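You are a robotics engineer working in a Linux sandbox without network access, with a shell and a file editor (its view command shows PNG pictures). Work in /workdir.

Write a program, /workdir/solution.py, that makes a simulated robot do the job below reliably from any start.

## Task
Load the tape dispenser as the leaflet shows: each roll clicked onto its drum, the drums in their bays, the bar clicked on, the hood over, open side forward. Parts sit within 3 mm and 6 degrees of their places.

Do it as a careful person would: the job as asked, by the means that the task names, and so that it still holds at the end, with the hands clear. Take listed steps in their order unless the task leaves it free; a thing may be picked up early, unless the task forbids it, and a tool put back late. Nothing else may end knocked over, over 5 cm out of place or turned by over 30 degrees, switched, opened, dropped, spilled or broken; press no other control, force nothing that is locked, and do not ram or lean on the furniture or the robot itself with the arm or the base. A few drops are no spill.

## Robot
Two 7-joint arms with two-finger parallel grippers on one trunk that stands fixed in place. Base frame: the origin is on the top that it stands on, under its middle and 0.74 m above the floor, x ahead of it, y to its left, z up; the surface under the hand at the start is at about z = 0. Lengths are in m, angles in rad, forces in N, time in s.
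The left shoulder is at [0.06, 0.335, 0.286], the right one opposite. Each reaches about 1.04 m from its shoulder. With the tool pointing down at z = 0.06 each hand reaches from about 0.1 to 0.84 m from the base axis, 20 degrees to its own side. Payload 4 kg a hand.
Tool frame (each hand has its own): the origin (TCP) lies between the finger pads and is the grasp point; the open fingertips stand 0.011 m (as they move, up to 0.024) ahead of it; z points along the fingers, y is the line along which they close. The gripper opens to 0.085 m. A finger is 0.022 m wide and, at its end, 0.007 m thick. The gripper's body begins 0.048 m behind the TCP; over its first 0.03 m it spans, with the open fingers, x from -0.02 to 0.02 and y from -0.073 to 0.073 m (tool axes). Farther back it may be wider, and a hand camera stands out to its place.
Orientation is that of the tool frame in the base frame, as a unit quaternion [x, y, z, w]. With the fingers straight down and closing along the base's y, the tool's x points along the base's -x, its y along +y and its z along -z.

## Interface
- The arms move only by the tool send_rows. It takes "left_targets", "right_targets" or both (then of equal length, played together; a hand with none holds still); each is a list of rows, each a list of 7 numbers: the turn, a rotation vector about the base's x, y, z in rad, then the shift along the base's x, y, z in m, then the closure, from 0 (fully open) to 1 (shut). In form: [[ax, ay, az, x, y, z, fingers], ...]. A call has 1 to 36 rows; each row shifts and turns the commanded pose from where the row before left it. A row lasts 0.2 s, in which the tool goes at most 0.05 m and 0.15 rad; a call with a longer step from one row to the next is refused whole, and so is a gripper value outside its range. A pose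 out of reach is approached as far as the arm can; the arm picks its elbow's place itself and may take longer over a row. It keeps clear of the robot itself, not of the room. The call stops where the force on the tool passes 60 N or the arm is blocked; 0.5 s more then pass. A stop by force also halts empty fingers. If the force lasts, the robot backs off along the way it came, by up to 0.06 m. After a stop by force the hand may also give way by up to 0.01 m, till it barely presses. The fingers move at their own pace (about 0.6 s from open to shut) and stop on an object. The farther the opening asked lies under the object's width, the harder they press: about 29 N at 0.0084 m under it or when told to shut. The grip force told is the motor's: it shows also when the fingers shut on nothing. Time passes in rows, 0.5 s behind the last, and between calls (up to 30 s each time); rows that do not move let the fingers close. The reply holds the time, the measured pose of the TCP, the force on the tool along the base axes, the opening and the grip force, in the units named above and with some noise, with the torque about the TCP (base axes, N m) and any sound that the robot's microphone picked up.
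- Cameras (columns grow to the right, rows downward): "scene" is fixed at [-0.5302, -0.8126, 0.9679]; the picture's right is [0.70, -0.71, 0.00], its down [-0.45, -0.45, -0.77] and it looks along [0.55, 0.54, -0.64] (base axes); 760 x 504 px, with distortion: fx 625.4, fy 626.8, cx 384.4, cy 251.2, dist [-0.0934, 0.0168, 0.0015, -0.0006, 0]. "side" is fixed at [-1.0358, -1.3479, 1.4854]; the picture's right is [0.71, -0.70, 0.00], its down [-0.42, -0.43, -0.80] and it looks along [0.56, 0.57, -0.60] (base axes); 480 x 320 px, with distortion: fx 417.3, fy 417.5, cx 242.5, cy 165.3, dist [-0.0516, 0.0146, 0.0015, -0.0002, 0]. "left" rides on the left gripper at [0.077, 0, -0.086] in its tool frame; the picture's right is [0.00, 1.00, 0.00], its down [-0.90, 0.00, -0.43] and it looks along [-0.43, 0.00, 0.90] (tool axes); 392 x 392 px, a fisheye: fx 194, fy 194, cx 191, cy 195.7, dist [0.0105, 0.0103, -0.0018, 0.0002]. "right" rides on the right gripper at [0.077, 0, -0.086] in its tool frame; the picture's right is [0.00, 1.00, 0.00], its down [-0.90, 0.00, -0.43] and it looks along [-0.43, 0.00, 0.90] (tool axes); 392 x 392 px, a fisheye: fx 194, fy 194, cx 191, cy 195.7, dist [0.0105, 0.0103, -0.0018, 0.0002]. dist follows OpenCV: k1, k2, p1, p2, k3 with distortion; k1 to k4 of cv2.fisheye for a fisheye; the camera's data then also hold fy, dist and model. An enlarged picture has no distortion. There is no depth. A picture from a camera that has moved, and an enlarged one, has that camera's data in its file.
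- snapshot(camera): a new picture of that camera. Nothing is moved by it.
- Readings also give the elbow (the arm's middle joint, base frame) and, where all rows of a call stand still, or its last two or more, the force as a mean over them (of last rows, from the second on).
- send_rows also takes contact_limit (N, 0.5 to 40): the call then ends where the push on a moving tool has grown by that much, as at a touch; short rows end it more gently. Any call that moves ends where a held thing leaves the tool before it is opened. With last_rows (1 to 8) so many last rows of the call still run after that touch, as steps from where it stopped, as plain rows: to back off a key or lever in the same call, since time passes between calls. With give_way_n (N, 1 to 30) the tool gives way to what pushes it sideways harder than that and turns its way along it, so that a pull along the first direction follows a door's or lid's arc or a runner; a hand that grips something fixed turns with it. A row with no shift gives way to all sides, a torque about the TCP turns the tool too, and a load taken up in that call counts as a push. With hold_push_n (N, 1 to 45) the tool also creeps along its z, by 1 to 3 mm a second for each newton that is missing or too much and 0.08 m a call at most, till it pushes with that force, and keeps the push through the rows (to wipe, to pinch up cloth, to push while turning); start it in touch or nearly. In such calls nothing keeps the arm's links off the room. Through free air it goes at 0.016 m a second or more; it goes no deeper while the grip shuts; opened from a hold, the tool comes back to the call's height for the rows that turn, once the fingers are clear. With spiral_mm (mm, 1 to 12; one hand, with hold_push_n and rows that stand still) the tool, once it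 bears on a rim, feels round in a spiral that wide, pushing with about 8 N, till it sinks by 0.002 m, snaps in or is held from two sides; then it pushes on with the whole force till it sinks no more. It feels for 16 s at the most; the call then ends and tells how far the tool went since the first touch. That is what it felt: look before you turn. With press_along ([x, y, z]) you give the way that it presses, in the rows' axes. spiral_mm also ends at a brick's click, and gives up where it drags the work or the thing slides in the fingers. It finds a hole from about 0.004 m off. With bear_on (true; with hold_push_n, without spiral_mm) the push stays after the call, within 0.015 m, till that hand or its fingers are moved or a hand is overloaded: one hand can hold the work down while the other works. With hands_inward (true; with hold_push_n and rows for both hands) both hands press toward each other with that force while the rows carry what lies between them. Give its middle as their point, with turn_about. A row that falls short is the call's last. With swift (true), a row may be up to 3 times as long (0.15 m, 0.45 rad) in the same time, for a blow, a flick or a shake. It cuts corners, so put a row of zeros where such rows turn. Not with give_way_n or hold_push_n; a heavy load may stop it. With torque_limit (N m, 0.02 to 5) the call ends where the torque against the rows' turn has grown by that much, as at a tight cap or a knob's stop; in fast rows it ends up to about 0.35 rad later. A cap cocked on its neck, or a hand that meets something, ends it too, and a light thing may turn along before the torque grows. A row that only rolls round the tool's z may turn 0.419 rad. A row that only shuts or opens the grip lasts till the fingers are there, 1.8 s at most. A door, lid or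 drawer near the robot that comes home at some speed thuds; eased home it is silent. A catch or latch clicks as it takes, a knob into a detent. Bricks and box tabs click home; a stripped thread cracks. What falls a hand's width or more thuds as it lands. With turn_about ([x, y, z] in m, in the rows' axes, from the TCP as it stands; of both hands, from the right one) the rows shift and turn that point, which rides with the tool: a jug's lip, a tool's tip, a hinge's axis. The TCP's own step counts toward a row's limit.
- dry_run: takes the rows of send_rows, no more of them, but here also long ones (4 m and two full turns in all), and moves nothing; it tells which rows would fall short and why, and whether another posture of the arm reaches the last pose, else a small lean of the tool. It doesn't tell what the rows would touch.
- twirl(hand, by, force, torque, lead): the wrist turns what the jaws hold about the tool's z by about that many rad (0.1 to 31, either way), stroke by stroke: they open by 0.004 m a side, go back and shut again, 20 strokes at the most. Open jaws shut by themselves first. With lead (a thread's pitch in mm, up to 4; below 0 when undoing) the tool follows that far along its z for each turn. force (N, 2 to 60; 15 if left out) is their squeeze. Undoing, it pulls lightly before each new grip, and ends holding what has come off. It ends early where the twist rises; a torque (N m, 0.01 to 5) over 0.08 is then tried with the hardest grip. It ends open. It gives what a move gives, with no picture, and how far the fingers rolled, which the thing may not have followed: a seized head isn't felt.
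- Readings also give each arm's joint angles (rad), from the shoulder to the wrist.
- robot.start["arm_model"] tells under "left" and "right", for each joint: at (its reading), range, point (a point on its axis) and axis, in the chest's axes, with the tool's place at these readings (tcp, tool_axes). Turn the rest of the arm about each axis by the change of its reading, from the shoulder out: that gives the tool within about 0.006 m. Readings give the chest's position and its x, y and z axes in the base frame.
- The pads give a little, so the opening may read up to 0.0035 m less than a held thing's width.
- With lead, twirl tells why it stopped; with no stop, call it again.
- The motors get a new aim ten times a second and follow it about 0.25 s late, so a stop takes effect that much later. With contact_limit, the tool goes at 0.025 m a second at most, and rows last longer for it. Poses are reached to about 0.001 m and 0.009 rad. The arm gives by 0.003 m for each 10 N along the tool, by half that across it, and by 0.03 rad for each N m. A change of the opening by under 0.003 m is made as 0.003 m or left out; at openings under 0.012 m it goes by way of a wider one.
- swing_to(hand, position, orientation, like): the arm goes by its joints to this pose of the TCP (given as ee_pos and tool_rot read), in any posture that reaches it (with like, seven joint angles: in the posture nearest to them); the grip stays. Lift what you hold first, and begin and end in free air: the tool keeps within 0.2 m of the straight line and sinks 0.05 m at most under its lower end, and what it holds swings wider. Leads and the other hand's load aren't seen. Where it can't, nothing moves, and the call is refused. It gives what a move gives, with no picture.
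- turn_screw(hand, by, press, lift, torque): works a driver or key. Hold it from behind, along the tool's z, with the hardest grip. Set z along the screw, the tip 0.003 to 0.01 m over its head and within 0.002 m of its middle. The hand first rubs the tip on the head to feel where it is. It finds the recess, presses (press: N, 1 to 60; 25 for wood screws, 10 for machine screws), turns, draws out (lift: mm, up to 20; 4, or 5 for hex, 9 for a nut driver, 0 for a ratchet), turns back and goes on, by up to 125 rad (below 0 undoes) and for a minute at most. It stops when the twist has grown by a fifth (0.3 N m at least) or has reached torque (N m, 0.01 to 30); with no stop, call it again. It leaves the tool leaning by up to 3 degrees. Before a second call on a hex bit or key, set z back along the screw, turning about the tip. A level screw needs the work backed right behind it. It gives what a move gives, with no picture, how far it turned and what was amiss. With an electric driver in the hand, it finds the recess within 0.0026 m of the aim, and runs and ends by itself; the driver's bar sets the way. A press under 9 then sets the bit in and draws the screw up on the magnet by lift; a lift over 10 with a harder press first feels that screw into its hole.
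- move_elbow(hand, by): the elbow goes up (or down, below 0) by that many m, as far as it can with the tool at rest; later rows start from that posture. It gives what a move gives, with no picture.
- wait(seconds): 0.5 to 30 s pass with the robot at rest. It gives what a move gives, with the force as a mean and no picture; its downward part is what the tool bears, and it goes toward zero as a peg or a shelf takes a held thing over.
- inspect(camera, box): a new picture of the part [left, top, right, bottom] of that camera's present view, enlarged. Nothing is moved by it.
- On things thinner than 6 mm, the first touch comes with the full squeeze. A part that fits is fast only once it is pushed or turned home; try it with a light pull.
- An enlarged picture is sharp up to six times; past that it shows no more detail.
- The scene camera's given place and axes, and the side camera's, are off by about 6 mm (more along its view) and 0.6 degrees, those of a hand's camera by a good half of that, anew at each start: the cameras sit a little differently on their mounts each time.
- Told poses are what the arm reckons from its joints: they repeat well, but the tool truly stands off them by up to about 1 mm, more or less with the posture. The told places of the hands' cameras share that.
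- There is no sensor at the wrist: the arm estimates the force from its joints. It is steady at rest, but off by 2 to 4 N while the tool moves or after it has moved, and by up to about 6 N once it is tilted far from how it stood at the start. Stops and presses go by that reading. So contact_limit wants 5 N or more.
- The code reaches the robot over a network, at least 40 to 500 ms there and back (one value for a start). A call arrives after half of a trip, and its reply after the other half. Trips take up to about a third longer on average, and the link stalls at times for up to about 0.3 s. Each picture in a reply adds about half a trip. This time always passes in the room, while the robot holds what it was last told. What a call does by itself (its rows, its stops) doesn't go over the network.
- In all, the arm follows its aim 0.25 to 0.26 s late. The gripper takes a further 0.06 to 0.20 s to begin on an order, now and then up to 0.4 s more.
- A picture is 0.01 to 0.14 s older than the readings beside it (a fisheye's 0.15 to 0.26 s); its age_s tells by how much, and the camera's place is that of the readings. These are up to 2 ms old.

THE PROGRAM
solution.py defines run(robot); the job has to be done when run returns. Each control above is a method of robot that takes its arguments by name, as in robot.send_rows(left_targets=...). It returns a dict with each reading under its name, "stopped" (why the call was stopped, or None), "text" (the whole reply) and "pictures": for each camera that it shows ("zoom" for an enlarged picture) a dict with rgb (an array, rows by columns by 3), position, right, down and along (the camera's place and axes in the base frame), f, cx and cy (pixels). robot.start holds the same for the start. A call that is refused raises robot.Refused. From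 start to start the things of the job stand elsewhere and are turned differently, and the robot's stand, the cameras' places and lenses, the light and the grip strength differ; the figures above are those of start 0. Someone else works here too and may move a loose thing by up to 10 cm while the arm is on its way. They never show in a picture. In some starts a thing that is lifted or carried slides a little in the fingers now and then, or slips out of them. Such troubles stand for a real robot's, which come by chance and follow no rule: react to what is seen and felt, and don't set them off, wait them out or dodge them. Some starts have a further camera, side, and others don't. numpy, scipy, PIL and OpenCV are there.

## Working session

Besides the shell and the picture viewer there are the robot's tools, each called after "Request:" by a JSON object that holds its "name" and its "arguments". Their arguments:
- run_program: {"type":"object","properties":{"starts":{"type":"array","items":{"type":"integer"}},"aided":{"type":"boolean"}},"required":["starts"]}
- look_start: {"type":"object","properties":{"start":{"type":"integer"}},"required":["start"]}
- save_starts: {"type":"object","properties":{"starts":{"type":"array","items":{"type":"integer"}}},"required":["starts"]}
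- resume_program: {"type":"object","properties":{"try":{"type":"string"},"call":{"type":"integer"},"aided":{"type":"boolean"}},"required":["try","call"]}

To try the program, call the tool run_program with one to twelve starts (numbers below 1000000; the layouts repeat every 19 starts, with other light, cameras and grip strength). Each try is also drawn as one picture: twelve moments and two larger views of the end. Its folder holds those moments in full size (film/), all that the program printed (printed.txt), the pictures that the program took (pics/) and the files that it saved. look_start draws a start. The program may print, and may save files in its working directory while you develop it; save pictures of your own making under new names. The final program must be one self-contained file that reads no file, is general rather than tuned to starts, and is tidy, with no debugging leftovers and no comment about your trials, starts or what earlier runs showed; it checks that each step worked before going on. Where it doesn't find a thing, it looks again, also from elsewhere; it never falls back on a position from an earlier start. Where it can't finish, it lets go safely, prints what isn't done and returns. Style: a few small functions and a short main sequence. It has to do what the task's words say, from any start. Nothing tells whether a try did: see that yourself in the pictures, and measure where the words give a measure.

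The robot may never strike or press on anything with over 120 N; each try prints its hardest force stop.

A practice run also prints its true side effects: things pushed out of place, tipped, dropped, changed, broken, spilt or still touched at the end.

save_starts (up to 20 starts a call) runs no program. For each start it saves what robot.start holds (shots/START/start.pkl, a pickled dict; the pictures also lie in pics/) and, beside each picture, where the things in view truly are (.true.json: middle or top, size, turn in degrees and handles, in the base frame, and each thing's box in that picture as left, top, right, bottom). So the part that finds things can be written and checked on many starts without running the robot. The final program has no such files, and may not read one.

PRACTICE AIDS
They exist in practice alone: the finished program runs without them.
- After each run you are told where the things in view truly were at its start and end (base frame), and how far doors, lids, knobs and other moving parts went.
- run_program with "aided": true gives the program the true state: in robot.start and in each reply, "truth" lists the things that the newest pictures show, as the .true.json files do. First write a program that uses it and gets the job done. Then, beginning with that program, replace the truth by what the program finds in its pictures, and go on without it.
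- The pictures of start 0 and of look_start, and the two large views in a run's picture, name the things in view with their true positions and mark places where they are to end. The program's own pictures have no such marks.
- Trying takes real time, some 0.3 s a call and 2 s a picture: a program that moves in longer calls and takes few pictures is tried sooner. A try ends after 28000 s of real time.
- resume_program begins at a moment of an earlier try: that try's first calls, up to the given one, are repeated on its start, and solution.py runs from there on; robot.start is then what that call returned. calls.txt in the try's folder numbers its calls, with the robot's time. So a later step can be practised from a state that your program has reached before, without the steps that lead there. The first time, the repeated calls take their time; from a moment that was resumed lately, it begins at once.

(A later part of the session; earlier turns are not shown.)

```bash
cd /workdir && cat src/a_shapes.py src/b_arm.py
```

```text
"""Loads the tape dispenser: rolls onto drums, drums into their bays, then the bar and the hood.

Every thing has a small solid model. The models are found in the pictures by their edges and
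colours, and the same models keep the arms clear of the things. A pose is a 4 x 4 matrix.
"""
import itertools
from collections import namedtuple
from functools import lru_cache

import cv2
import numpy as np
from scipy.optimize import least_squares
from scipy.sparse.csgraph import dijkstra
from scipy.spatial import ConvexHull, cKDTree
from scipy.spatial.distance import cdist
from scipy.spatial.transform import Rotation

MM = 0.001
DEG = np.pi / 180
X, Y, Z = np.eye(3)
RANDOM = np.random.default_rng(0)


class Trouble(Exception):
    """A step didn't work out."""


class Missing(Trouble):
    """A thing can't be found."""


class Refusal(Trouble):
    """The robot won't do a call."""


# ---------------------------------------------------------------- poses

def frame(shift=(0, 0, 0), turn=(0, 0, 0)):
    """A pose, or a stack of them, from a shift and a rotation vector."""
    shift, turn = np.broadcast_arrays(shift, turn)
    pose = np.zeros((*shift.shape[:-1], 4, 4)) + np.eye(4)
    pose[..., :3, :3] = Rotation.from_rotvec(np.array(turn, float).reshape(-1, 3)).as_matrix().reshape(*turn.shape, 3)
    pose[..., :3, 3] = shift
    return pose


def spin(angle, axis=Z):
    return frame(turn=angle * np.asarray(axis))


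def raised(pose, height):
    return frame(height * Z) @ pose


def axes_frame(y, z, origin=(0, 0, 0)):
    pose = frame(origin)
    pose[:3, :3] = np.column_stack([np.cross(y, z), y, z])
    return pose


def inverse(pose):
    return np.linalg.inv(pose)


def carry(pose, points):
    """The points as one pose, or each of a stack of poses, places them."""
    points = np.asarray(points, float)
    if points.ndim == 1:
        return pose[..., :3, :3] @ points + pose[..., :3, 3]
    return points @ np.swapaxes(pose[..., :3, :3], -1, -2) + pose[..., None, :3, 3]


def unit(v):
    return v / np.maximum(np.linalg.norm(v, axis=-1, keepdims=True), 1e-12)


def turn_between(a, b):
    return Rotation.from_matrix(b[..., :3, :3] @ np.swapaxes(a[..., :3, :3], -1, -2)).as_rotvec()


def apart(a, b):
    """Distance and angle between poses."""
    return (np.linalg.norm(a[..., :3, 3] - b[..., :3, 3], axis=-1),
            np.linalg.norm(turn_between(a, b), axis=-1))


# ---------------------------------------------------------------- solid models (sizes in mm)

def box(x0, x1, y0, y1, z0, z1):
    return np.array(list(itertools.product((x0, x1), (y0, y1), (z0, z1))), float)


def circle(x, y, radius, z, count=24):
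    angle = np.arange(count) * 2 * np.pi / count
    return np.column_stack([x + radius * np.cos(angle), y + radius * np.sin(angle), z + 0 * angle])


def peg(x, y, radius, z0, z1, top=None, count=24):
    return np.vstack([circle(x, y, radius, z0, count), circle(x, y, top or radius, z1, count)])


def slab(x0, x1, outline):
    """An outline in y and z, drawn out along x."""
    return np.array([(x, y, z) for x in (x0, x1) for y, z in outline], float)


def ring_edges(x, y, radius, z):
    points = circle(x, y, radius, z, max(12, int(2 * radius)))
    out = unit(points - (x, y, z))
    return np.stack([points * MM, np.cross(Z, out), 0 * out + Z, out], 1)


def hull_edges(hull, step):
    """Samples along the edges: place, direction and the normals of the two faces."""
    samples = []
    for face, (corners, neighbours) in enumerate(zip(hull.simplices, hull.neighbors)):
        for k, other in enumerate(neighbours):
            n1, n2 = hull.equations[[face, other], :3]
            if face < other and n1 @ n2 < 0.9999:
                a, b = hull.points[np.delete(corners, k)]
                count = max(1, round(np.linalg.norm(b - a) / step))
                samples += [(a + (b - a) * (i + 0.5) / count, unit(b - a), n1, n2) for i in range(count)]
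    return np.array(samples)


def hull_skin(hull, step=4 * MM):
    samples = []
    for a, b, c in hull.points[hull.simplices]:
        count = int(max(np.linalg.norm([b - a, c - a, c - b], axis=1)) / step) + 1
        u, v = np.nonzero(np.add.outer(np.arange(count + 1), np.arange(count + 1)) <= count)
        samples.append(a + np.outer(u / count, b - a) + np.outer(v / count, c - a))
    return np.vstack(samples)


def thinned(points, step):
    """Indices of one point for each cell of a grid."""
    return np.unique(np.floor(points / step + 0.37), axis=0, return_index=True)[1]


def inside(solids, points):
    return np.any([np.all(points @ s[:, :3].T + s[:, 3] < 0, 1) for s in solids], 0)


def hidden(solids, points, eye):
    """Which points have one of the convex solids between them and the eye."""
    covered = np.zeros(len(points), bool)
    for planes in solids:
        height = points @ planes[:, :3].T + planes[:, 3] + 0.3 * MM
        rise = (eye - points) @ planes[:, :3].T
        cross = -height / np.where(np.abs(rise) < 1e-12, 1e-12, rise)
        enter = np.where(rise < 0, cross, 0).max(1).clip(0)
        covered |= enter < np.where(rise > -1e-12, cross, 1).min(1).clip(None, 1)
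    return covered


class Shape:
    """Convex pieces, given by their corners, with rings drawn on them and patches of colour.

    Creases show from every side; edges of round pieces show only as outlines.
    Clear pieces take up room but hide nothing.
    """

    def __init__(self, pieces, paint, rings=(), drawn=None, clear=(), step=3):
        def hulls(corner_sets):
            return [ConvexHull(corners * MM) for corners in corner_sets]

        self.solids = [np.unique(hull.equations.round(7), axis=0) for hull in hulls(pieces)]
        edges = np.concatenate([hull_edges(hull, step * MM) for hull in hulls(drawn or pieces)])
        if not drawn:
            place, _, n1, n2 = edges.transpose(1, 0, 2)
            filled = sum(inside(self.solids, place + 0.4 * MM * (i * n1 + j * n2))
                         for i, j in ((1, -1), (1, 1), (-1, 1)))
            edges = edges[filled % 2 == 0]
        sharp = np.sum(edges[:, 2] * edges[:, 3], 1) < 0.9
        self.creases = np.concatenate([edges[sharp]] + [ring_edges(*ring) for ring in rings])
        self.outlines = edges[~sharp]
        skin = np.vstack([hull_skin(hull) for hull in hulls([*pieces, *clear])])
        self.skin = skin[thinned(skin, 3 * MM)]
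        self.paint = {colour: np.array(points, float) * MM for colour, points in paint.items()}

    def join(self, other, pose):
        """Takes in another shape that sits on this one."""
        def moved(edges):
            return edges @ pose[:3, :3].T + np.outer((1, 0, 0, 0), pose[:3, 3])

        self.creases = np.concatenate([self.creases, moved(other.creases)])
        self.outlines = np.concatenate([self.outlines, moved(other.outlines)])
        self.skin = np.vstack([self.skin, carry(pose, other.skin)])
        self.solids += [planes @ inverse(pose) for planes in other.solids]
        self.paint.update({colour: carry(pose, points) for colour, points in other.paint.items()})
        return self

    def on_table(self, pose):
        return raised(pose, -carry(pose, self.skin)[:, 2].min())

    def visible(self, eye):
        """The edge samples that show from a place given in the shape's own frame."""
        place, _, n1, n2 = self.outlines.transpose(1, 0, 2)
        grazed = np.sum(n1 * (eye - place), 1) * np.sum(n2 * (eye - place), 1) < 0
        edges = np.concatenate([self.creases, self.outlines[grazed]])
        return edges[~hidden(self.solids, edges[:, 0], eye)]


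def lattice(xs, ys, z):
    return list(itertools.product(xs, ys, [z]))


ROLL_WIDTH = {"yellow": 12, "red": 24, "blue": 36}
BAY_X = {"yellow": -60, "red": -12, "blue": 48}
AXLE_Y, AXLE_Z = 16, 70
ROLL_OUTER, ROLL_INNER, ROLL_SEAT = 45.5, 38, 13
POST_X, POST_Y, POST_Z = 72, -70, 52
PLATE_Z, KNOB_TOP = 14, 135
HOLES_X, HOLE_FLOOR = (-102, 0, 102), 4
QUARTERS = [spin(k * 90 * DEG) for k in range(4)]


def dispenser_shape():
    pieces = [box(-105, 105, -86, 86, 0, PLATE_Z)]
    for x, web in ((-81, (-7, 0)), (-39, (-1.5, 1.5)), (15, (-1.5, 1.5)), (81, (0, 7))):
        for side in (-1, 1):
            outline = ((5.4, PLATE_Z), (36, PLATE_Z), (17, 84), (10.4, 84), (5.4, 76))
            pieces.append(slab(x - 7, x + 7, [(AXLE_Y + side * y, z) for y, z in outline]))
        pieces.append(box(x - 7, x + 7, AXLE_Y - 5.4, AXLE_Y + 5.4, PLATE_Z, 65))
        pieces.append(box(x + web[0], x + web[1], AXLE_Y - 5.4, AXLE_Y + 5.4, 65, 76))
    for side in (-1, 1):
        pieces.append(peg(side * POST_X, POST_Y, 6, PLATE_Z, POST_Z))
        pieces.append(peg(side * POST_X, POST_Y, 2.7, POST_Z, 62))
        pieces += [box(side * 88 - 10, side * 88 + 10, y - 2, y + 2, PLATE_Z, 20) for y in (-42, 74.5)]
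    dots = {"yellow": -61, "red": -12, "blue": 49}
    paint = {"teal": lattice(range(-96, 97, 24), (-78, -34, 16, 64), PLATE_Z)}
    return Shape(pieces, paint, rings=[(x, -51, 8.5, PLATE_Z) for x in dots.values()], step=4)


def drum_pieces(width):
    top = ROLL_SEAT + width
    spoke = slab(-2, 2, ((0, ROLL_SEAT), (37.5, ROLL_SEAT), (37.5, top - 4), (34.5, top), (0, top)))
    arms = [carry(turn, piece) for turn in QUARTERS for piece in (spoke, box(-5, 5, 0, 43, 10, ROLL_SEAT))]
    return [peg(0, 0, 5, 0, top + 13), peg(0, 0, 10, 10, top)] + arms


def drum_paint(colour):
    top = ROLL_SEAT + ROLL_WIDTH[colour]
    spoke = [(r, 0, top - 1) for r in (6, 14, 22, 30)] + [(r, 0, ROLL_SEAT - 1) for r in (22, 38)] + [(0, 0, top + 8)]
    return {colour: [carry(turn, point) for turn in QUARTERS for point in spoke]}


def roll_shape(width):
    rims = [circle(0, 0, r, z) for r in (ROLL_INNER + 0.6, ROLL_OUTER - 0.3) for z in (0.3, width - 0.3)]
    pieces = [np.vstack([rim[[k - 1, k]] for rim in rims]) for k in range(24)]
    paint = {"cream": [*circle(0, 0, 41.7, width, 16), *circle(0, 0, 42.5, 0.15 * width, 16)]}
    return Shape(pieces, paint, rings=[(0, 0, ROLL_INNER, z) for z in (0, width)],
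                 drawn=[peg(0, 0, ROLL_OUTER, 0, width, count=64)])


def drum_shape(colour):
    return Shape(drum_pieces(ROLL_WIDTH[colour]), drum_paint(colour), step=2.5)


def loaded_shape(colour, pinch=0.0):
    """A drum with its roll, which a grip across its faces makes narrower by a share."""
    width = ROLL_WIDTH[colour]
    return drum_shape(colour).join(roll_shape(width * (1 - pinch)), frame((ROLL_SEAT + width * pinch / 2) * MM * Z))


def bar_shape():
    return Shape([box(-88, 88, -8, 8, -6, 6)], {"steel": lattice(range(-56, 57, 14), [0], 6)},
                 rings=[(x, 0, 3.6, z) for x in (-POST_X, POST_X) for z in (-6, 6)])


def hood_shape():
    """Of the clear sheets, only the lid's edges show reliably."""
    knob = [peg(0, 0, 11.5, 112, 115), peg(0, 0, 9.5, 115, KNOB_TOP)]
    walls = [box(-92, 92, -55, 55, 0, 112)]
    lid = [box(x, x + length, -55, 55, 111.9, 112) for x, length in ((-92, 184), (-89, 178))]
    return Shape(knob, {"black": [*circle(0, 0, 4, 132, 6), *circle(0, 0, 4, 122, 6)]},
                 drawn=knob + lid, clear=walls, step=8)


def board_shape():
    paint = {"wood": lattice((-140, -70, -35, 35, 70, 140), (-36, -18, 18, 36), PLATE_Z)}
    return Shape([box(-150, 150, -48, 48, 0, PLATE_Z)], paint,
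                 rings=[(x, 0, 5.3, PLATE_Z) for x in HOLES_X], step=5)


def leaflet_shape():
    sheet = [(x, -96 + 148 * k, 265 * k) for x in range(-180, 181, 40) for k in (0.12, 0.36, 0.6, 0.84)]
    return Shape([slab(-210, 210, ((-96, 0), (52, 266), (96, 0)))], {"cream": sheet}, step=10)


def carton_shape():
    return Shape([box(-100, 100, -55, 55, 0, 110)], {"wood": lattice(range(-80, 81, 40), (-40, 0, 40), 110)},
                 step=6)


# ---------------------------------------------------------------- the robot's body

SIDES = ("left", "right")
OPEN = 0.085
FINGER_STEP = OPEN / 255
PAD_HALF = 0.011


def tip_reach(opening):
    """How far the fingertips stand ahead of the TCP."""
    return 0.011 + np.sqrt(0.0567 ** 2 - (opening / 2 - 0.0055) ** 2) - 0.043


def box_balls(x0, x1, y0, y1, z0, z1, radius):
    """Balls (x, y, z, radius) that fill a box given in mm."""
    spans = [np.linspace(a + radius, b - radius, int(np.ceil((b - a - 2 * radius) / (1.5 * radius))) + 1)
             if b - a > 2 * radius else [(a + b) / 2] for a, b in ((x0, x1), (y0, y1), (z0, z1))]
    return np.array(list(itertools.product(*spans, [radius]))) * MM


def rod_balls(a, b, radius, count):
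    """Balls along the line from a to b, or along each of many such lines."""
    centres = a[..., None, :] + np.linspace(0, 1, count)[:, None] * (b - a)[..., None, :]
    return np.concatenate([centres, np.full((*centres.shape[:-1], 1), radius)], -1)


@lru_cache(maxsize=None)
def hand_balls(opening):
    gap, tip = opening / 2 / MM, tip_reach(opening) / MM
    finger = np.vstack([box_balls(-12, 12, gap - 0.5, gap + 8, tip - 16, tip + 0.5, 4.3),
                        box_balls(-12.5, 12.5, gap - 0.5, gap + 13.5, tip - 42, tip - 7, 7),
                        box_balls(-16, 16, gap, gap + 31, tip - 64, tip - 33, 13),
                        box_balls(-22, 22, 0, 64 + gap / 4, -98, -42, 22)])
    return np.vstack([finger, finger * (1, -1, 1, 1), box_balls(-40, 40, -40, 40, -190, -80, 40),
                      box_balls(-57, -25, -28, 28, -122, -78, 16), box_balls(30, 98, -26, 26, -116, -80, 18),
                      box_balls(30, 78, -48, 48, -168, -132, 18)])


def placed_balls(pose, balls):
    centres = carry(pose, balls[:, :3])
    return np.concatenate([centres, np.broadcast_to(balls[:, 3:], (*centres.shape[:-1], 1))], -1)


MAST = np.vstack([box_balls(-58, 58, -58, 58, -30, 110, 58), box_balls(-130, 90, -45, 45, 60, 130, 35),
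                  rod_balls(np.array([0.01, 0, 0.1]), np.array([-0.21, 0, 0.95]), 0.03, 30),
                  box_balls(-260, -120, -80, 80, 850, 980, 60)])


class Chain:
    """Kinematics of one arm, for many postures at once."""

    def __init__(self, start, side):
        model = start["arm_model"][side]
        chest = axes_frame(*np.array(start["chest axes"])[1:], start["chest position"])
        self.zero, self.limits = np.array(model["at"]), np.array(model["range"])
        self.points = carry(chest, model["point"])
        self.axes = unit(np.array(model["axis"]) @ chest[:3, :3].T)
        self.cross = np.cross(np.eye(3), self.axes[:, None])
        self.tool = chest @ axes_frame(*unit(np.array(model["tool_axes"]))[1:], model["tcp"])
        self.column = rod_balls(self.points[0] * (1, 1, 0), self.points[1] + 0.02 * Z, 0.06, 10)
        self.folded = rod_balls(self.points[1], self.points[1] + 0.3 * Z, 0.085, 6)

    def forward(self, joints):
        """Tool poses, and a point and the axis of each joint."""
        turn = (np.atleast_2d(joints) - self.zero)[..., None, None]
        steps = np.eye(3) + np.sin(turn) * self.cross + (1 - np.cos(turn)) * (self.cross @ self.cross)
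        link = np.tile(np.eye(4), (len(turn), 1, 1))
        points, axes = [], []
        for k in range(7):
            points.append(carry(link, self.points[k]))
            axes.append(link[:, :3, :3] @ self.axes[k])
            link[:, :3, :3] = link[:, :3, :3] @ steps[:, k]
            link[:, :3, 3] = points[-1] - link[:, :3, :3] @ self.points[k]
        return link @ self.tool, np.stack(points, 1), np.stack(axes, 1)

    def facing(self, bearing, lean=0.3, bend=1.7):
        """Elbow-up postures toward these bearings, with the tool pointing down."""
        bearing = np.atleast_1d(bearing)
        joints = np.tile([0, lean, 0, bend, 0, np.pi - lean - bend, 0.0], (len(bearing), 1))
        joints[:, 0] = bearing * self.axes[0, 2]
        return joints

    def solve(self, poses, joints=None):
        """Postures with the elbow up that reach the poses, and which of them do."""
        if joints is None:
            wrist = carry(poses, -0.31 * Z) - self.points[0]
            joints = self.facing(np.arctan2(wrist[:, 1], wrist[:, 0]).clip(-2.6, 2.6))
            tool, _, axes = self.forward(joints)
            joints[:, 6] = np.arctan2(np.sum(np.cross(tool[:, :3, 1], poses[:, :3, 1]) * axes[:, 6], 1),
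                                      np.sum(tool[:, :3, 1] * poses[:, :3, 1], 1))
        joints = np.array(np.broadcast_to(joints, (len(poses), 7)))
        for rounds_left in range(28, 0, -1):
            tool, points, axes = self.forward(joints)
            miss = np.hstack([poses[:, :3, 3] - tool[:, :3, 3], 0.3 * turn_between(tool, poses)])
            rates = np.concatenate([np.cross(axes, tool[:, None, :3, 3] - points), 0.3 * axes], 2)
            drift = np.outer(-0.3 * joints[:, 2] * (rounds_left > 5), np.eye(7)[2])
            wanted = miss - np.einsum("nj,nji->ni", drift, rates)
            damped = np.swapaxes(rates, 1, 2) @ rates + 2e-4 * np.eye(6)
            step = drift + (rates @ np.linalg.solve(damped, wanted[..., None]))[..., 0]
            joints += step / np.maximum(1, np.abs(step).max(1, keepdims=True) / 0.4)
            joints[:, 6] = (joints[:, 6] + np.pi) % (2 * np.pi) - np.pi
            joints[:, :6] = joints[:, :6].clip(self.limits[:6, 0] + 0.04, self.limits[:6, 1] - 0.04)
        return joints, (np.linalg.norm(miss, axis=1) < 0.5 * MM) & (np.abs(joints[:, 6]) < 2.9)

    def balls(self, joints, carried):
        """The moving links, then the balls that ride with the tool."""
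        tool, points, _ = self.forward(joints)
        shoulder, elbow, wrist = points[:, 1], points[:, 3], points[:, 5]
        return np.concatenate([rod_balls(shoulder, elbow, 0.064, 10)[:, 2:], rod_balls(elbow, wrist, 0.058, 8),
                               rod_balls(wrist, carry(tool, -0.19 * Z), 0.05, 4), placed_balls(tool, carried)], 1)
```

```bash
cd /workdir && cat src/c_vision.py src/d_search.py src/e_things.py
```

```text
# ---------------------------------------------------------------- pictures

def camera_pose(picture):
    axes = np.column_stack([picture["right"], picture["down"], picture["along"]])
    return frame(picture["position"], Rotation.from_matrix(axes).as_rotvec())


class View:
    """A picture with its camera, and the balls of the robot that may be in the way."""

    def __init__(self, picture, camera, mounts, body):
        self.rgb, self.camera, self.mounts = picture["rgb"], camera, mounts
        self.told = camera_pose(picture)
        self.focal = np.array([picture["f"], picture.get("fy", picture["f"])])
        self.middle = np.array([picture["cx"], picture["cy"]])
        self.model, self.lens = picture.get("model"), picture.get("dist")
        self.size = np.array(self.rgb.shape[1::-1])
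        self.body = body[np.linalg.norm(body[:, :3] - picture["position"], axis=1) > body[:, 3] + 0.02]
        self.cache = {}

    @property
    def pose(self):
        return self.told @ self.mounts[self.camera]

    def project(self, points):
        """Pixels of the points; far outside the picture for those that the lens doesn't take in."""
        pose = self.pose
        local = (points - pose[:3, 3]) @ pose[:3, :3]
        flat = local[..., :2] / np.maximum(local[..., 2:], 1e-6)
        square = np.sum(flat * flat, -1, keepdims=True).clip(1e-12, 9)
        if self.model == "fisheye":
            angle = np.arctan(np.sqrt(square))
            flat = flat * angle * np.polyval([*self.lens[::-1], 1], angle * angle) / np.sqrt(square)
        elif self.model:
            k1, k2, p1, p2, k3 = self.lens
            skew = np.array([p2, p1])
            flat = flat * (np.polyval([k3, k2, k1, 1], square) + 2 * flat @ skew[:, None]) + square * skew
        return np.where(square < 3.5, flat * self.focal + self.middle, -1e4)

    def shows(self, points, margin=3):
        """Which points are in the picture and not behind the robot."""
        pixels = self.project(points)
        shown = np.all((pixels > margin) & (pixels < self.size - 1 - margin), 1)
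        eye = self.pose[:3, 3]
        rays, centres = points[shown] - eye, self.body[:, :3] - eye
        along = unit(rays) @ centres.T
        gap = self.body[:, 3] ** 2 - np.sum(centres * centres, 1) + along ** 2
        front = along - np.sqrt(gap.clip(0)) < np.linalg.norm(rays, axis=1, keepdims=True)
        shown[shown] = ~np.any((gap > 0) & (along > 0) & front, 1)
        return shown

    def edge_field(self, blur):
        """The structure tensor of the picture, with the level of its grain."""
        if blur not in self.cache:
            self.cache[blur] = edge_tensor(self.rgb.astype(np.float32), blur)
        return self.cache[blur]

    def edge_pull(self, width):
        """The directions of the picture's edges, smeared over so many pixels."""
        tensor, grain = self.edge_field(1.2)
        return cv2.GaussianBlur(tensor[..., 1:] / (tensor[..., :1] + 8 * grain), (0, 0), max(0.8, width))

    def scale(self, point):
        """Pixels for each metre at a point."""
        return self.focal[0] / np.linalg.norm(point - self.pose[:3, 3])


def edge_tensor(image, blur):
    """For each pixel the edge's energy and its direction, as cosine and sine of twice the angle."""
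    image = cv2.GaussianBlur(image, (0, 0), blur)
    across, down = cv2.Sobel(image, -1, 1, 0), cv2.Sobel(image, -1, 0, 1)
    xx, yy, xy = (cv2.transform(product, np.ones((1, 3), np.float32))
                  for product in (across * across, down * down, across * down))
    return np.dstack([xx + yy, xx - yy, 2 * xy]), float(np.median((xx + yy)[::3, ::3])) + 1e-6


def sample(image, pixels):
    pixels = pixels.astype(np.float32)
    return cv2.remap(image, pixels[..., 0], pixels[..., 1], cv2.INTER_LINEAR)


def doubled(normals):
    return np.stack([normals[..., 0] ** 2 - normals[..., 1] ** 2, 2 * normals[..., 0] * normals[..., 1]], -1)


# ---------------------------------------------------------------- fitting a model to close views

class Outline:
    """The edges of a model in one view, and how they move there with the model's parameters."""

    def __init__(self, view, edges, place, values):
        self.view = view
        points = place(values, edges[:, 0])
        self.pixels = view.project(points)
        along = unit(view.project(place(values, edges[:, 0] + 0.1 * MM * edges[:, 1])) - self.pixels)
        self.normals = along[:, ::-1] * (1, -1)
        self.rates = np.stack([(view.project(place(values + nudge, edges[:, 0])) - self.pixels) / 1e-5
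                               for nudge in 1e-5 * np.eye(len(values))], -1).clip(-1e5, 1e5)
        self.scale = view.scale(points.mean(0))

    def support(self, steps, slack):
        """How well the picture's edges bear out each of many steps of the parameters."""
        field = self.view.edge_pull(slack * self.scale)
        some = slice(None, None, 1 + len(self.pixels) // 250)
        pixels = self.pixels[some] + np.moveaxis(self.rates[some] @ steps.T, -1, 0)
        return np.sum(sample(field, pixels) * doubled(self.normals[some]), (1, 2)) * some.step

    def match(self, reach):
        """Offset (m) of the nearest like edge across each sample, and the trust in it."""
        tensor, grain = self.view.edge_field(1.0)
        span = max(2.0, round(reach * self.scale))
        offsets = np.arange(-span, span + 0.1, 0.5)
        line = sample(tensor, self.pixels[:, None] + offsets[:, None] * self.normals[:, None])
        response = np.sum(line[..., 1:] * doubled(self.normals)[:, None], -1)
        before, here, after = response[:, :-2], response[:, 1:-1], response[:, 2:]
        trust = (here / (line[:, 1:-1, 0] + 6 * grain) * (here >= before) * (here > after)).clip(0)
        merit = trust * np.exp(-0.7 * (offsets[1:-1] / span) ** 2) * here.clip(1e-9) ** 0.15
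        best = np.arange(len(merit)), merit.argmax(1)
        vertex = (before - after)[best] / (before - 2 * here + after)[best].clip(None, -1e-9)
        return (offsets[1:-1][best[1]] + 0.25 * vertex.clip(-1, 1)) / self.scale, trust[best]


def fit(views, edges_in, place, spread):
    """The parameters that lay a model's edges on those of the pictures, and the share that fits.

    place(values, points) puts model points into the room; spread tells how far each value
    may be from zero. A random search that narrows is followed by robust least squares.
    """
    def outlines(values):
        return [Outline(view, edges, place, values) for view, edges in shown if len(edges) > 5]

    values, cover = np.zeros(len(spread)), np.diag(spread ** 2)
    shown = [(view, edges_in(values, view)) for view in views]
    for slack in (2.0, 1.5, 1.1, 0.8, 0.6, 0.4):
        if not (lines := outlines(values)):
            return values, 0.0
        steps = np.vstack([0 * values, RANDOM.multivariate_normal(0 * values, cover, 1200)])
        merit = sum(line.support(steps, slack * MM) for line in lines)
        merit *= np.exp(-0.02 * np.mean(((values + steps) / spread) ** 2, 1))
        best = steps[np.argsort(-merit)[:24]]
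        cover = 1.5 * np.cov(best.T) + 0.08 * cover
        values = values + best[0]
    shown = [(view, edges_in(values, view)) for view in views]
    for reach in (2.0, 1.5, 1.0, 1.0, 0.8):
        if not (lines := outlines(values)):
            return values, 0.0
        values, share = refine(lines, values, spread, reach)
    return values, share


def refine(lines, values, spread, reach):
    """Moves the outlines onto like edges within so many mm; gives the new values and the share that fits."""
    rates = np.vstack([np.einsum("ni,nij->nj", k.normals, k.rates) / k.scale for k in lines])
    offset, trust = np.hstack([line.match(reach * MM) for line in lines])
    pixel = np.hstack([np.full(len(k.pixels), max(1 / k.scale, 0.3 * MM)) for k in lines])
    step = 0 * values
    for _ in range(5):
        weight = trust ** 2 / (pixel ** 2 * reach + (offset - rates @ step) ** 2) / 8
        step = np.linalg.solve(rates.T @ (rates * weight[:, None]) + np.diag(spread ** -2.0),
                               rates.T @ (weight * offset) - values / spread ** 2)
    return values + step, float(np.mean((trust > 0.4) & (np.abs(offset - rates @ step) < 0.25 * MM + 0.7 * pixel)))


# ---------------------------------------------------------------- searching the table

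CELL = 4 * MM
TABLE_AREA = np.array([[-0.3, -1.1], [1.25, 1.1]])
# Red over green, green over blue and brightness, as logarithms against the table: mean, then spread.
COLOURS = {"teal": ((-0.22, -0.03, -0.45), (0.09, 0.07, 0.45)), "wood": ((0.19, 0.29, 0), (0.07, 0.09, 0.3)),
           "yellow": ((0.2, 0.85, -0.15), (0.12, 0.3, 0.4)), "red": ((0.75, 0.13, -0.4), (0.3, 0.16, 0.45)),
           "blue": ((-0.2, -0.38, -0.3), (0.2, 0.14, 0.4)), "cream": ((0, 0.03, 0.36), (0.06, 0.06, 0.18)),
           "steel": ((-0.02, -0.02, 0.4), (0.06, 0.06, 0.3)), "black": ((0, 0, -1.0), (0.08, 0.08, 0.4))}


def table_tint(view):
    """The picture as logarithms against the colour of the table."""
    spots = np.array(lattice(np.arange(0, 0.7, 0.015), np.arange(-0.6, 0.6, 0.015), 0))
    spots = spots[view.shows(spots)]
    image = np.log(view.rgb.astype(np.float32) + 8)
    seen = sample(image, view.project(spots)[None])[0] if len(spots) > 60 else image[::4, ::4].reshape(-1, 3)
    greys = seen[np.ptp(seen, axis=1) <= np.median(np.ptp(seen, axis=1)) + 0.05]
    return image - np.median(greys, 0)


def likeness(tint, colour):
    mean, spread = map(np.array, COLOURS[colour])
    mix = np.array([[1, -1, 0], [0, 1, -1], [1 / 3] * 3])
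    off = cv2.transform(tint, np.c_[mix, -mean] / spread[:, None])
    return cv2.exp(cv2.transform(off * off, np.full((1, 3), -0.5)))


def unclaimed(view, points):
    """An image that is 0 where these points lie, and 1 elsewhere."""
    pixels = view.project(points).round().astype(int)
    columns, rows = pixels[np.all((pixels >= 0) & (pixels < view.size), 1)].T
    image = np.ones(view.size[::-1], np.float32)
    image[rows, columns] = 0
    return cv2.erode(image, np.ones((5, 5)))


class TopView:
    """Maps of edges and colours at any height over the table, merged from several views.

    Parts of the pictures that show known things, given by points on them, are left out.
    """

    def __init__(self, views, area, known):
        self.views, self.corner = views, area[0]
        self.tints = [table_tint(view) for view in views]
        self.masks = [unclaimed(view, known) for view in views]
        self.coarse = np.ceil((area[1] - area[0]) / (4 * CELL)).astype(int)
        self.layers = {}

    def layer(self, level):
        """The maps at one height, in per cent."""
        if level not in self.layers:
            xs, ys = (self.corner[k] + (4 * np.arange(self.coarse[k]) + 1.5) * CELL for k in (0, 1))
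            points = np.array(lattice(xs, ys, level * CELL))
            total, weights = 0, 0.05
            for view, tint, mask in zip(self.views, self.tints, self.masks):
                rays = view.pose[:3, 3] - points
                blur = np.linalg.norm(rays, axis=1) / view.focal[0] / unit(rays)[:, 2].clip(0.05) ** 0.5
                weight = view.shows(points) / (1 + (blur / CELL) ** 4) * (1 if view.camera in SIDES else 0.25)
                pixels = self.refined(view.project(points))
                weight = self.refined(cv2.erode(weight.reshape(self.coarse), None)) * sample(mask, pixels)
                total = total + weight[..., None] * self.features(sample(tint, pixels))
                weights = weights + weight
            self.layers[level] = np.moveaxis(100 * total / weights[..., None], -1, 0).round().astype(np.int8, order="C")
        return self.layers[level]

    def refined(self, coarse):
        return cv2.resize(coarse.reshape(*self.coarse, -1).astype(np.float32), None, fx=4, fy=4)

    @staticmethod
    def features(image):
        tensor, _ = edge_tensor(image, 0.6)
        edges = cv2.GaussianBlur(tensor[..., 1:] / (tensor[..., :1] + 0.08), (0, 0), 0.7)
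        return cv2.merge([edges] + [likeness(image, colour) for colour in COLOURS])

    def gathered(self, points, channel, weights):
        """For every place on the table, the weighted sum of a map at these offsets from it."""
        total = np.zeros(4 * self.coarse, np.float32)
        for (i, j, level), weight in zip(np.round(points / CELL).astype(int), weights):
            rows, columns = (np.s_[max(0, -k):max(0, n - max(0, k))] for k, n in zip((i, j), total.shape))
            source = self.layer(level)[channel][max(0, i):, max(0, j):]
            target = total[rows, columns]
            target += np.float32(weight / 100) * source[:target.shape[0], :target.shape[1]]
        return total

    def scores(self, shape, pose):
        edges = shape.visible(carry(inverse(pose), 5 * Z + 0.01 * X))
        edges = edges[np.abs(edges[:, 1] @ pose[2, :3]) < 0.5]
        edges = edges[np.linspace(0, len(edges) - 1, 70).astype(int)]
        places, normals = carry(pose, edges[:, 0]), unit(edges[:, 1] @ pose[:2, :3].T) * (1, -1)
        outline = sum(self.gathered(places, k, doubled(normals)[:, k] / len(edges)) for k in (0, 1))
        tones = [self.gathered(carry(pose, points), 2 + list(COLOURS).index(colour), [1 / len(points)] * len(points))
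                 for colour, points in shape.paint.items()]
        return outline.clip(0) * np.prod(tones, 0) ** (1 / len(tones))

    def candidates(self, shape, rests, count=6):
        """The likeliest poses of a shape, with their scores."""
        step = min(0.3, 1.6 * CELL / np.linalg.norm(shape.skin[:, :2], axis=1).max())
        poses = [spin(yaw) @ rest for rest, turn in rests
                 for yaw in np.linspace(0, turn, int(turn / step) + 1, endpoint=False)]
        poses = [frame(-carry(pose, shape.skin.mean(0)) * (1, 1, 0)) @ pose for pose in poses]
        best, which = np.zeros(4 * self.coarse, np.float32), np.zeros(4 * self.coarse, int)
        for k, pose in enumerate(poses):
            score = self.scores(shape, pose)
            which[score > best] = k
            best = np.maximum(best, score)
        peaks = np.argwhere((best == cv2.dilate(best, np.ones((15, 15)))) & (best > 0.004))
        peaks = sorted(map(tuple, peaks), key=lambda peak: -best[peak])[:count]
        return [(float(best[p]), frame([*self.corner + np.array(p) * CELL, 0]) @ poses[which[p]]) for p in peaks]


def resemblance(shape, view, tint, poses, slack):
    """For each of many poses, how well a shape's edges and colours suit a view, given some slack."""
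    width = slack * view.scale(carry(poses, shape.skin.mean(0)).mean(0))
    edges = shape.creases[RANDOM.choice(len(shape.creases), 90)]
    pixels = view.project(carry(poses, edges[:, 0]))
    along = unit(view.project(carry(poses, edges[:, 0] + MM * edges[:, 1])) - pixels)
    outline = -np.sum(sample(view.edge_pull(width), pixels) * doubled(along), -1).mean(1)
    tones = [sample(cv2.GaussianBlur(likeness(tint, colour), (0, 0), width), view.project(carry(poses, points))).mean(1)
             for colour, points in shape.paint.items()]
    return np.log(outline.clip(0) + 0.05) + np.mean(np.log(np.array(tones) + 0.05), 0)


def rummage(shape, views, poses):
    """Lets many rough poses of a shape creep to what the views show, and gives the few best."""
    tints, middle = [table_tint(view) for view in views], frame(shape.skin.mean(0))
    size = np.linalg.norm(shape.skin - middle[:3, 3], axis=1).max()
    for kept, slack in ((600, 5), (300, 5), (200, 4), (120, 3.5), (80, 3), (50, 2.5), (30, 2), (16, 1.5), (8, 1)):
        steps = RANDOM.normal(size=(2, len(poses), max(1, 3000 // len(poses)), 3)) * slack * MM
        steps[:, :, 0] = 0
        tried = poses[:, None] @ middle @ frame(steps[0], 1.5 * steps[1] / size) @ inverse(middle)
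        merit = sum(resemblance(shape, view, tint, tried.reshape(-1, 4, 4), slack * MM)
                    for view, tint in zip(views, tints)).reshape(len(poses), -1)
        best = np.argsort(-merit.max(1))[:kept]
        poses = tried[best, merit.argmax(1)[best]]
    return poses


# ---------------------------------------------------------------- the things and how they are held

class Grasp(namedtuple("Grasp", "tool width opening cost in_air")):
    """The tool's pose in a thing's frame, and how wide the fingers stand when they hold and when they come.

    in_air tells whether it will do for taking the thing from the other hand.
    """

    @property
    def within(self):
        return self.width > self.opening


# Poses in the frame of a base thing, the heights over them through which a load is lowered,
# and how far over such a height it may come to rest.
Goal = namedtuple("Goal", "base poses stages slack")


def yaws(step):
    return [spin(angle * DEG) for angle in range(0, 360, step)]


def pinches(point, into, closing, width, opening, tilts, copies, cost=0.0):
    """Grasps with the lowest corner of the pads at a point (mm), leaning by these degrees."""
    grasps = []
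    for tilt, across in itertools.product(sorted({*tilts, *-np.array(tilts)}), (closing, -closing)):
        z = carry(spin(tilt * DEG, across), into)
        x = np.cross(across, z)
        lead = PAD_HALF * np.sign(tilt) * (x - np.cross(across, into) * max(0, 1 - abs(tilt) / 45))
        tool = axes_frame(across, z, np.array(point) * MM + lead - tip_reach(width * MM) * z)
        grasps += [Grasp(copy @ tool, width * MM, opening * MM, cost + 0.6 * (tilt / 45) ** 2, tilt == 0)
                   for copy in copies]
    return grasps


def stub_grasps(width):
    half_turn = yaws(15)[:12]
    return (pinches((0, 0, ROLL_SEAT + width + 2), -Z, Y, 10, 28, (0, 15, 30, 45, 58), half_turn)
            + pinches((0, 0, 8), Z, Y, 10, 28, (0, 30), half_turn))


def face_grasps(width):
    copies = [quarter @ spin(turn * DEG) for quarter in QUARTERS for turn in (35, 45, 55)]
    return pinches((30, 0, ROLL_SEAT + width / 2), -X, Z, width, width + 14, (0,), copies)


def roll_grasps(width):
    """By the wall; or, if it is deep enough, on the backs of the fingers, which keeps the roll round."""
    flips = [np.eye(4), frame((0, 0, width * MM), np.pi * X)]
    turns = [turn @ flip for turn in yaws(15) for flip in flips]
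    by_wall = pinches((0, 41.7, max(2, width - 26)), -Z, Y, 8.3, 17, (0, 15, 30, 45, 58), turns, 3)
    within = pinches((0, 0, width - 12), -Z, Y, 56, 46, (0, 15, 30), turns[:24]) if width > 15 else []
    return by_wall + [grasp._replace(in_air=False) for grasp in within]


def rim_presses(width):
    return pinches((0, 0, ROLL_SEAT + width), -Z, Y, 74, 74, (0, 15, 30, 45), yaws(15)[:12])


def bar_presses():
    """With the fingers side by side along the bar, or shut and across it."""
    return (pinches((0, 0, 0), -Z, X, 4, 4, (0, 15, 30), [np.eye(4)])
            + pinches((0, 0, 0), -Z, Y, 0, 0, (0, 15, 30, 45), [np.eye(4)], 0.5))


def knob_presses():
    return pinches((0, 0, KNOB_TOP), -Z, Y, 0, 0, (0, 15, 30, 45), yaws(15)[:12])


def bar_grasps():
    flips = [np.eye(4), spin(np.pi, X)]
    tilts = (0, 15, 30, 45)
    flat = [pinches((x, 0, -3), -Z, Y, 16, 29, tilts, flips, abs(x) / 20) for x in (0, -25, 25, -45, 45)]
    on_edge = [pinches((x, 5, 0), Y, Z, 12, 29, tilts, flips, 1) for x in (-50, 50)]
    return sum(flat + on_edge, [])


class Thing:
    """A thing's model, the ways it can lie (tilt, turn and period in degrees), and where it is.

    Pinched is its shape in a hard grip. Its twins are the turns after which it looks the same.
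    """

    def __init__(self, name, shape, rests, grasps=(), soft=False, pinched=None):
        self.name, self.kind, self.shape, self.grasps = name, name.split()[-1], shape, list(grasps)
        self.soft, self.pinched, self.sided = soft, pinched, name in ("dispenser", "hood")
        self.rests = [(shape.on_table(spin(tilt * DEG, X) @ spin(turn * DEG)), period * DEG)
                      for tilt, turn, period in rests]
        self.middle = (shape.skin.min(0) + shape.skin.max(0)) / 2
        self.probes = shape.skin[thinned(shape.skin, np.ptp(shape.skin, axis=0).max() / 8)]
        self.twins = [np.eye(4)]
        if self.kind in ("roll", "bar"):
            self.twins.append(frame(2 * self.middle * Z, np.pi * X))
        self.pose, self.last_pose, self.sure = None, np.eye(4), False
        self.identified, self.clarity, self.slips = False, 1.0, 0

    @property
    def centre(self):
        return carry(self.pose, self.middle)


def make_things():
    knob = pinches((0, 0, 118), -Z, Y, 19, 36, (0, 15, 30, 45), yaws(15)[:12])
    things = [Thing("leaflet", leaflet_shape(), [(0, 0, 360)]),
              Thing("carton", carton_shape(), [(0, 0, 180)]),
              Thing("dispenser", dispenser_shape(), [(0, 0, 360)]),
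              Thing("board", board_shape(), [(0, 0, 180)]),
              Thing("hood", hood_shape(), [(0, 0, 180)], knob),
              Thing("bar", bar_shape(), [(0, 0, 180), (90, 0, 180)], bar_grasps())]
    for colour, width in ROLL_WIDTH.items():
        fallen = [(tilt, 45, 360) for tilt in (19, 98, 148)]
        wheel = [(tilt, turn, 360) for tilt in (19, 90, 162) for turn in (0, 45)]
        things += [Thing(f"{colour} drum", drum_shape(colour), [(0, 0, 90), (180, 0, 90), *fallen],
                         [grasp._replace(in_air=True) for grasp in stub_grasps(width)]),
                   Thing(f"{width} mm roll", roll_shape(width), [(0, 0, 1), (90, 0, 180)], roll_grasps(width),
                         soft=True),
                   Thing(f"loaded {colour} drum", loaded_shape(colour), [(0, 0, 90), (180, 0, 90), *wheel],
                         stub_grasps(width) + face_grasps(width), pinched=loaded_shape(colour, 0.1))]
    return {thing.name: thing for thing in things}
```

```bash
cd /workdir && cat src/f_hand.py
```

```text
# ---------------------------------------------------------------- moving

class Hand:
    """One arm: its readings, its moves and what it holds."""

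    def __init__(self, bench, side):
        self.bench, self.side = bench, side
        self.chain = Chain(bench.robot.start, side)
        self.eye = inverse(self.pose) @ camera_pose(bench.robot.start["pictures"][side])
        self.asked = self.opening
        self.load, self.grasp, self.grip, self.width, self.felt = None, None, None, 0, None
        self.shunned = []

    def reading(self, name):
        return self.bench.state[f"{self.side}_{name}"]

    @property
    def pose(self):
        return frame(self.reading("ee_pos"), Rotation.from_quat(self.reading("tool_rot")).as_rotvec())

    @property
    def joints(self):
        return np.array(self.reading("joint angles"))

    @property
    def opening(self):
        return float(np.clip(self.reading("gripper_width"), 0, OPEN))

    @property
    def squeeze(self):
        return self.reading("finger_force")

    @property
    def other(self):
        return next(hand for hand in self.bench.hands if hand is not self)

    def carried(self):
        """The hand and its load as balls in the tool's frame."""
        if not self.load:
            return hand_balls(self.opening)
        points = carry(self.grip, self.load.probes)
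        return np.vstack([hand_balls(self.opening), np.c_[points, np.full(len(points), 4 * MM)]])

    def body(self):
        return self.chain.balls(self.joints, hand_balls(self.opening))[0]

    def send(self, steps, **limits):
        rows = [[*map(float, step), 1 - self.asked / OPEN] for step in steps]
        return self.bench.call("send_rows", **{f"{self.side}_targets": rows}, **limits)

    def set_opening(self, opening):
        if abs(opening - self.asked) > 1e-4:
            self.asked = opening
            self.send([np.zeros(6)])

    def move(self, pose, speed=0.025, **limits):
        """Goes straight to the pose; tells whether the move was stopped."""
        way = np.r_[turn_between(self.pose, pose), pose[:3, 3] - self.pose[:3, 3]]
        count = min(36, int(max(np.linalg.norm(way[:3]) / 0.1, np.linalg.norm(way[3:]) / speed)) + 1)
        return bool(self.send([way / count] * count, **limits)["stopped"])

    def reach(self, pose, **limits):
        """A straight move that has to arrive."""
        for _ in range(3):
            self.move(pose, **limits)
            self.check_load()
            distance, angle = apart(self.pose, pose)
            if distance < 3 * MM and angle < 2 * DEG:
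                return
        self.shunned.append(pose)
        raise Trouble(f"the {self.side} hand was held up")

    def swing(self, joints, halvings=2):
        """Goes by the joints, in legs that are short enough to follow the planned way."""
        for goal in np.linspace(self.joints, joints, int(np.abs(joints - self.joints).max() / 1.3) + 2)[1:]:
            pose = self.chain.forward(goal)[0][0]
            try:
                self.bench.call("swing_to", hand=self.side, position=pose[:3, 3].tolist(), like=goal.tolist(),
                                orientation=Rotation.from_matrix(pose[:3, :3]).as_quat().tolist())
            except Refusal:
                if halvings:
                    self.swing((self.joints + goal) / 2, halvings - 1)
                    self.swing(goal, halvings - 1)
            self.check_load()
            if apart(self.pose, pose)[0] > 0.015:
                raise Trouble(f"the {self.side} arm didn't get through")

    def shut_gently(self, opening):
        """Finds the lightest grip that holds: more than about 2 N would flatten a ring."""
        for attempt in range(12):
            self.set_opening(opening + 5 * MM)
            self.asked = opening
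            self.send([np.zeros(6)] * 4)
            if 0.55 < self.squeeze < 2 + 0.2 * attempt or opening < 6 * MM:
                return
            if self.squeeze < 2:
                opening -= FINGER_STEP
            else:
                opening = max(opening + FINGER_STEP, self.opening - 0.4 * MM)

    def take_hold(self, thing, grasp):
        if grasp.within:
            self.set_opening(grasp.width)
        elif thing.soft:
            self.shut_gently(grasp.width)
        else:
            self.set_opening(0)
        if not -6.5 * MM < self.opening - grasp.width < 3.5 * MM or self.squeeze < 0.5 and not grasp.within:
            self.set_opening(grasp.opening)
            thing.sure = False
            raise Trouble(f"the fingers missed the {thing.name}")
        self.load, self.grasp, self.grip = thing, grasp, inverse(self.pose) @ thing.pose
        self.width, self.felt = self.opening, thing.pose

    def let_go(self, opening):
        self.load = None
        self.set_opening(opening)

    def track_load(self, squeeze_before):
        """Keeps up with the load's pose, and with the place where it was last felt."""
        self.load.pose = self.pose @ self.grip
        if max(squeeze_before, self.squeeze) > 0.5:
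            self.felt = self.load.pose

    def check_load(self, unseen=False):
        if self.load and (self.opening < self.width / 2 or unseen and self.squeeze < 0.5):
            thing, self.load = self.load, None
            thing.pose, thing.sure, thing.slips = self.felt, False, thing.slips + 1
            raise Trouble(f"the {thing.name} slipped out")


class Room:
    """What one arm has to keep clear of: with the other arm as it stands, or else folded away."""

    def __init__(self, hand, without=(), other_arm=True, extra=MAST[:0]):
        self.hand, things = hand, hand.bench.things
        skins = [carry(t.pose, t.shape.skin) for t in things.values()
                 if t.pose is not None and t is not hand.load and t not in without]
        self.things = cKDTree(np.vstack(skins + [-Z]))
        other = hand.other
        self.balls = np.vstack([MAST, extra, other.chain.column, other.body() if other_arm else other.chain.folded])
        self.body = cKDTree(self.balls[:, :3])
        self.wall = hand.bench.wall()

    def gaps(self, joints, carried):
        """For each posture the least gap to anything but the table, and the height of its lowest point."""
        balls = self.hand.chain.balls(joints, carried)
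        centres, radii = balls[..., :3], balls[..., 3]
        distance, nearest = self.body.query(centres, k=3, distance_upper_bound=0.2)
        gap = (distance - self.balls[nearest.clip(0, len(self.balls) - 1), 3]).min(-1)
        gap = np.minimum(gap, self.things.query(centres, distance_upper_bound=0.12, eps=0.02)[0])
        gap = np.minimum(gap, centres @ self.wall[:3] + self.wall[3])
        own = np.concatenate([np.broadcast_to(self.hand.chain.column[::2], (len(balls), 5, 4)), balls[:, :5]], 1)
        far = np.linalg.norm(centres[:, 14:, None] - own[:, None, :, :3], axis=-1) - own[:, None, :, 3]
        gap[:, 14:] = np.minimum(gap[:, 14:], far.min(-1))
        return (gap - radii).min(1).clip(None, 0.06), (centres[..., 2] - radii).min(1)

    def rate(self, tools, carried, ways=(), least=3 * MM, in_tool=False, upright=0.7):
        """Cost of each tool pose, come to from these offsets, and the posture at the farthest offset."""
        chain, hand = self.hand.chain, self.hand
        _, first, copies = np.unique(tools[:, :3].round(4) + 0.0, axis=0, return_index=True, return_inverse=True)
        tools = tools[first]
        joints, fine = chain.solve(tools)
        cost = np.where(fine, upright * (np.arccos(-tools[:, 2, 2].clip(-1, 1)) / (45 * DEG)) ** 2, np.inf)
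        for pose in hand.shunned:
            distance, angle = apart(tools, pose)
            cost += 3 * np.exp(-(distance / 0.15) ** 2 - (angle / 0.5) ** 2)
        for way in (0 * Z, *ways):
            left = np.flatnonzero(cost < np.inf)
            if not len(left):
                break
            poses = tools[left]
            poses[:, :3, 3] += poses[:, :3, :3] @ way if in_tool else way
            reached, fine = chain.solve(poses, joints[left]) if way.any() else (joints[left], True)
            gap, lowest = self.gaps(reached, carried)
            fine &= (np.abs(reached - joints[left]).max(1) < 0.9) & (gap > least) & (lowest > 0)
            crowding = 3 * np.exp(-gap.clip(0) / 0.006) + 0.8 * np.exp(-gap.clip(0) / 0.03)
            cost[left] += np.where(fine, (crowding + strain(reached)) / (1 + len(ways)) ** 0.5, np.inf)
            joints[left] = reached
        cost += 0.06 * np.abs(joints - hand.joints).max(1)
        return cost[copies.ravel()], joints[copies.ravel()]

    def route(self, goal):
        """Postures that lead to the goal through free air, high over the table."""
        start, carried = self.hand.joints, self.hand.carried()
        gap, lowest = self.gaps(np.array([start, goal]), carried)
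        if gap[1] < -2 * MM or lowest[1] < 0.03:
            return None
        margin = np.minimum(0.022, np.minimum(0.7 * gap, gap - 2 * MM))
        floor = np.minimum(self.hand.bench.floor, lowest - 0.008)

        def free(joints):
            ends = np.abs(joints[:, None] - [start, goal]).max(-1) < 0.35
            gaps, heights = self.gaps(joints, carried)
            return (gaps > np.where(ends, margin, 0.022).min(1)) & (heights > floor.min())

        def leg_free(a, b):
            return free(np.linspace(a, b, int(np.abs(b - a) @ (25, 25, 15, 20, 10, 10, 4)) + 2)).all()

        if leg_free(start, goal):
            return [goal]
        between = postures_between(self.hand.chain, start, goal)
        return shortest_way(np.vstack([start, goal, between[free(between)][:200]]), leg_free)


def postures_between(chain, start, goal, count=500):
    """Random postures about the way between two, with the arm more or less drawn in."""
    along, drawn_in, scatter = RANDOM.uniform((-0.1, 0, 0), (1.1, 1, 1.3), (count, 3)).T[..., None]
    joints = start + along * (goal - start)
    joints += drawn_in * (chain.facing(0, -0.1) - joints) * (0, 1, 1, 1, 1, 1, 0)
    joints += scatter * RANDOM.normal(size=(count, 7)) * (0.3, 0.2, 0.05, 0.25, 0.2, 0.3, 0.3)
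    return joints.clip(chain.limits[:, 0] + 0.1, chain.limits[:, 1] - 0.1)


def shortest_way(postures, leg_free):
    """The postures that lead from the first to the second by free legs, if there are such."""
    lengths, checked = cdist(*[postures * (1, 1, 0.7, 0.8, 0.5, 0.5, 0.2)] * 2) + 0.15, set()
    for _ in range(600):
        before = dijkstra(lengths, indices=1, return_predecessors=True)[1]
        path = [0]
        while path[-1] > 1 or len(path) == 1:
            path.append(before[path[-1]])
        if path[-1] < 0:
            break
        for a, b in zip(path, path[1:]):
            if (a, b) not in checked and not leg_free(postures[a], postures[b]):
                lengths[a, b] = lengths[b, a] = 0
                break
            checked.add((a, b))
        else:
            return postures[path[1:]]
    return None


def strain(joints):
    """A cost for postures that are stretched, twisted, behind the mast or near the ends of the joints."""
    size = np.abs(joints)
    excess = np.array([(joints[:, 0] - 1.85) / 0.25, (0.55 - size[:, 3]) / 0.25, (size[:, 3] - 2.3) / 0.2,
                       (size[:, 5] - 1.8) / 0.2, (size[:, 6] - 2.4) / 0.5])
    return (np.sum(excess.clip(0) ** 2, 0) + 2 * size[:, 2] ** 2 + 0.1 * size[:, 4] ** 2
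            + 0.4 * np.exp(-(size[:, 5] / 0.25) ** 2))


def make_way(hand, postures):
    """Folds the other arm away if it is near these postures."""
    other = hand.other
    busy = hand.chain.balls(postures, hand.carried()).reshape(-1, 4)[::2]

    def gap(joints):
        balls = other.chain.balls(joints, other.carried())[:, ::2]
        return np.array([(cdist(b[:, :3], busy[:, :3]) - b[:, 3:] - busy[:, 3]).min() for b in balls])

    if gap(other.joints)[0] > 0.09:
        return
    parks = np.vstack([other.chain.facing(np.arange(-2.1, 2.2, 0.3), lean, 1.65) for lean in (-0.1, -0.35, -0.55)])
    parks[:, 6] = other.joints[6].clip(-2.5, 2.5)
    cost = 3 * np.exp(-gap(parks) / 0.06) + 0.15 * np.abs(parks - other.joints).max(1)
    cost += 0.5 * (parks[:, 0] - 0.9).clip(0) + strain(parks)
    cost[Room(other).gaps(parks, other.carried())[0] < 0.03] = np.inf
    for k in np.argsort(cost)[:3]:
        if cost[k] == np.inf or follow(other, parks[k]):
            return


def follow(hand, goal):
    """Takes an arm to a posture while the other stays; tells whether there was a way."""
    legs = Room(hand).route(goal)
    for leg in [] if legs is None else legs:
        hand.swing(leg)
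    return legs is not None


def travel(hand, goal):
    make_way(hand, np.linspace(hand.joints, goal, 5)[1:])
    try:
        if not follow(hand, goal):
            raise Trouble(f"no free way for the {hand.side} arm")
    except Trouble:
        hand.shunned.append(hand.chain.forward(goal)[0][0])
        raise
```

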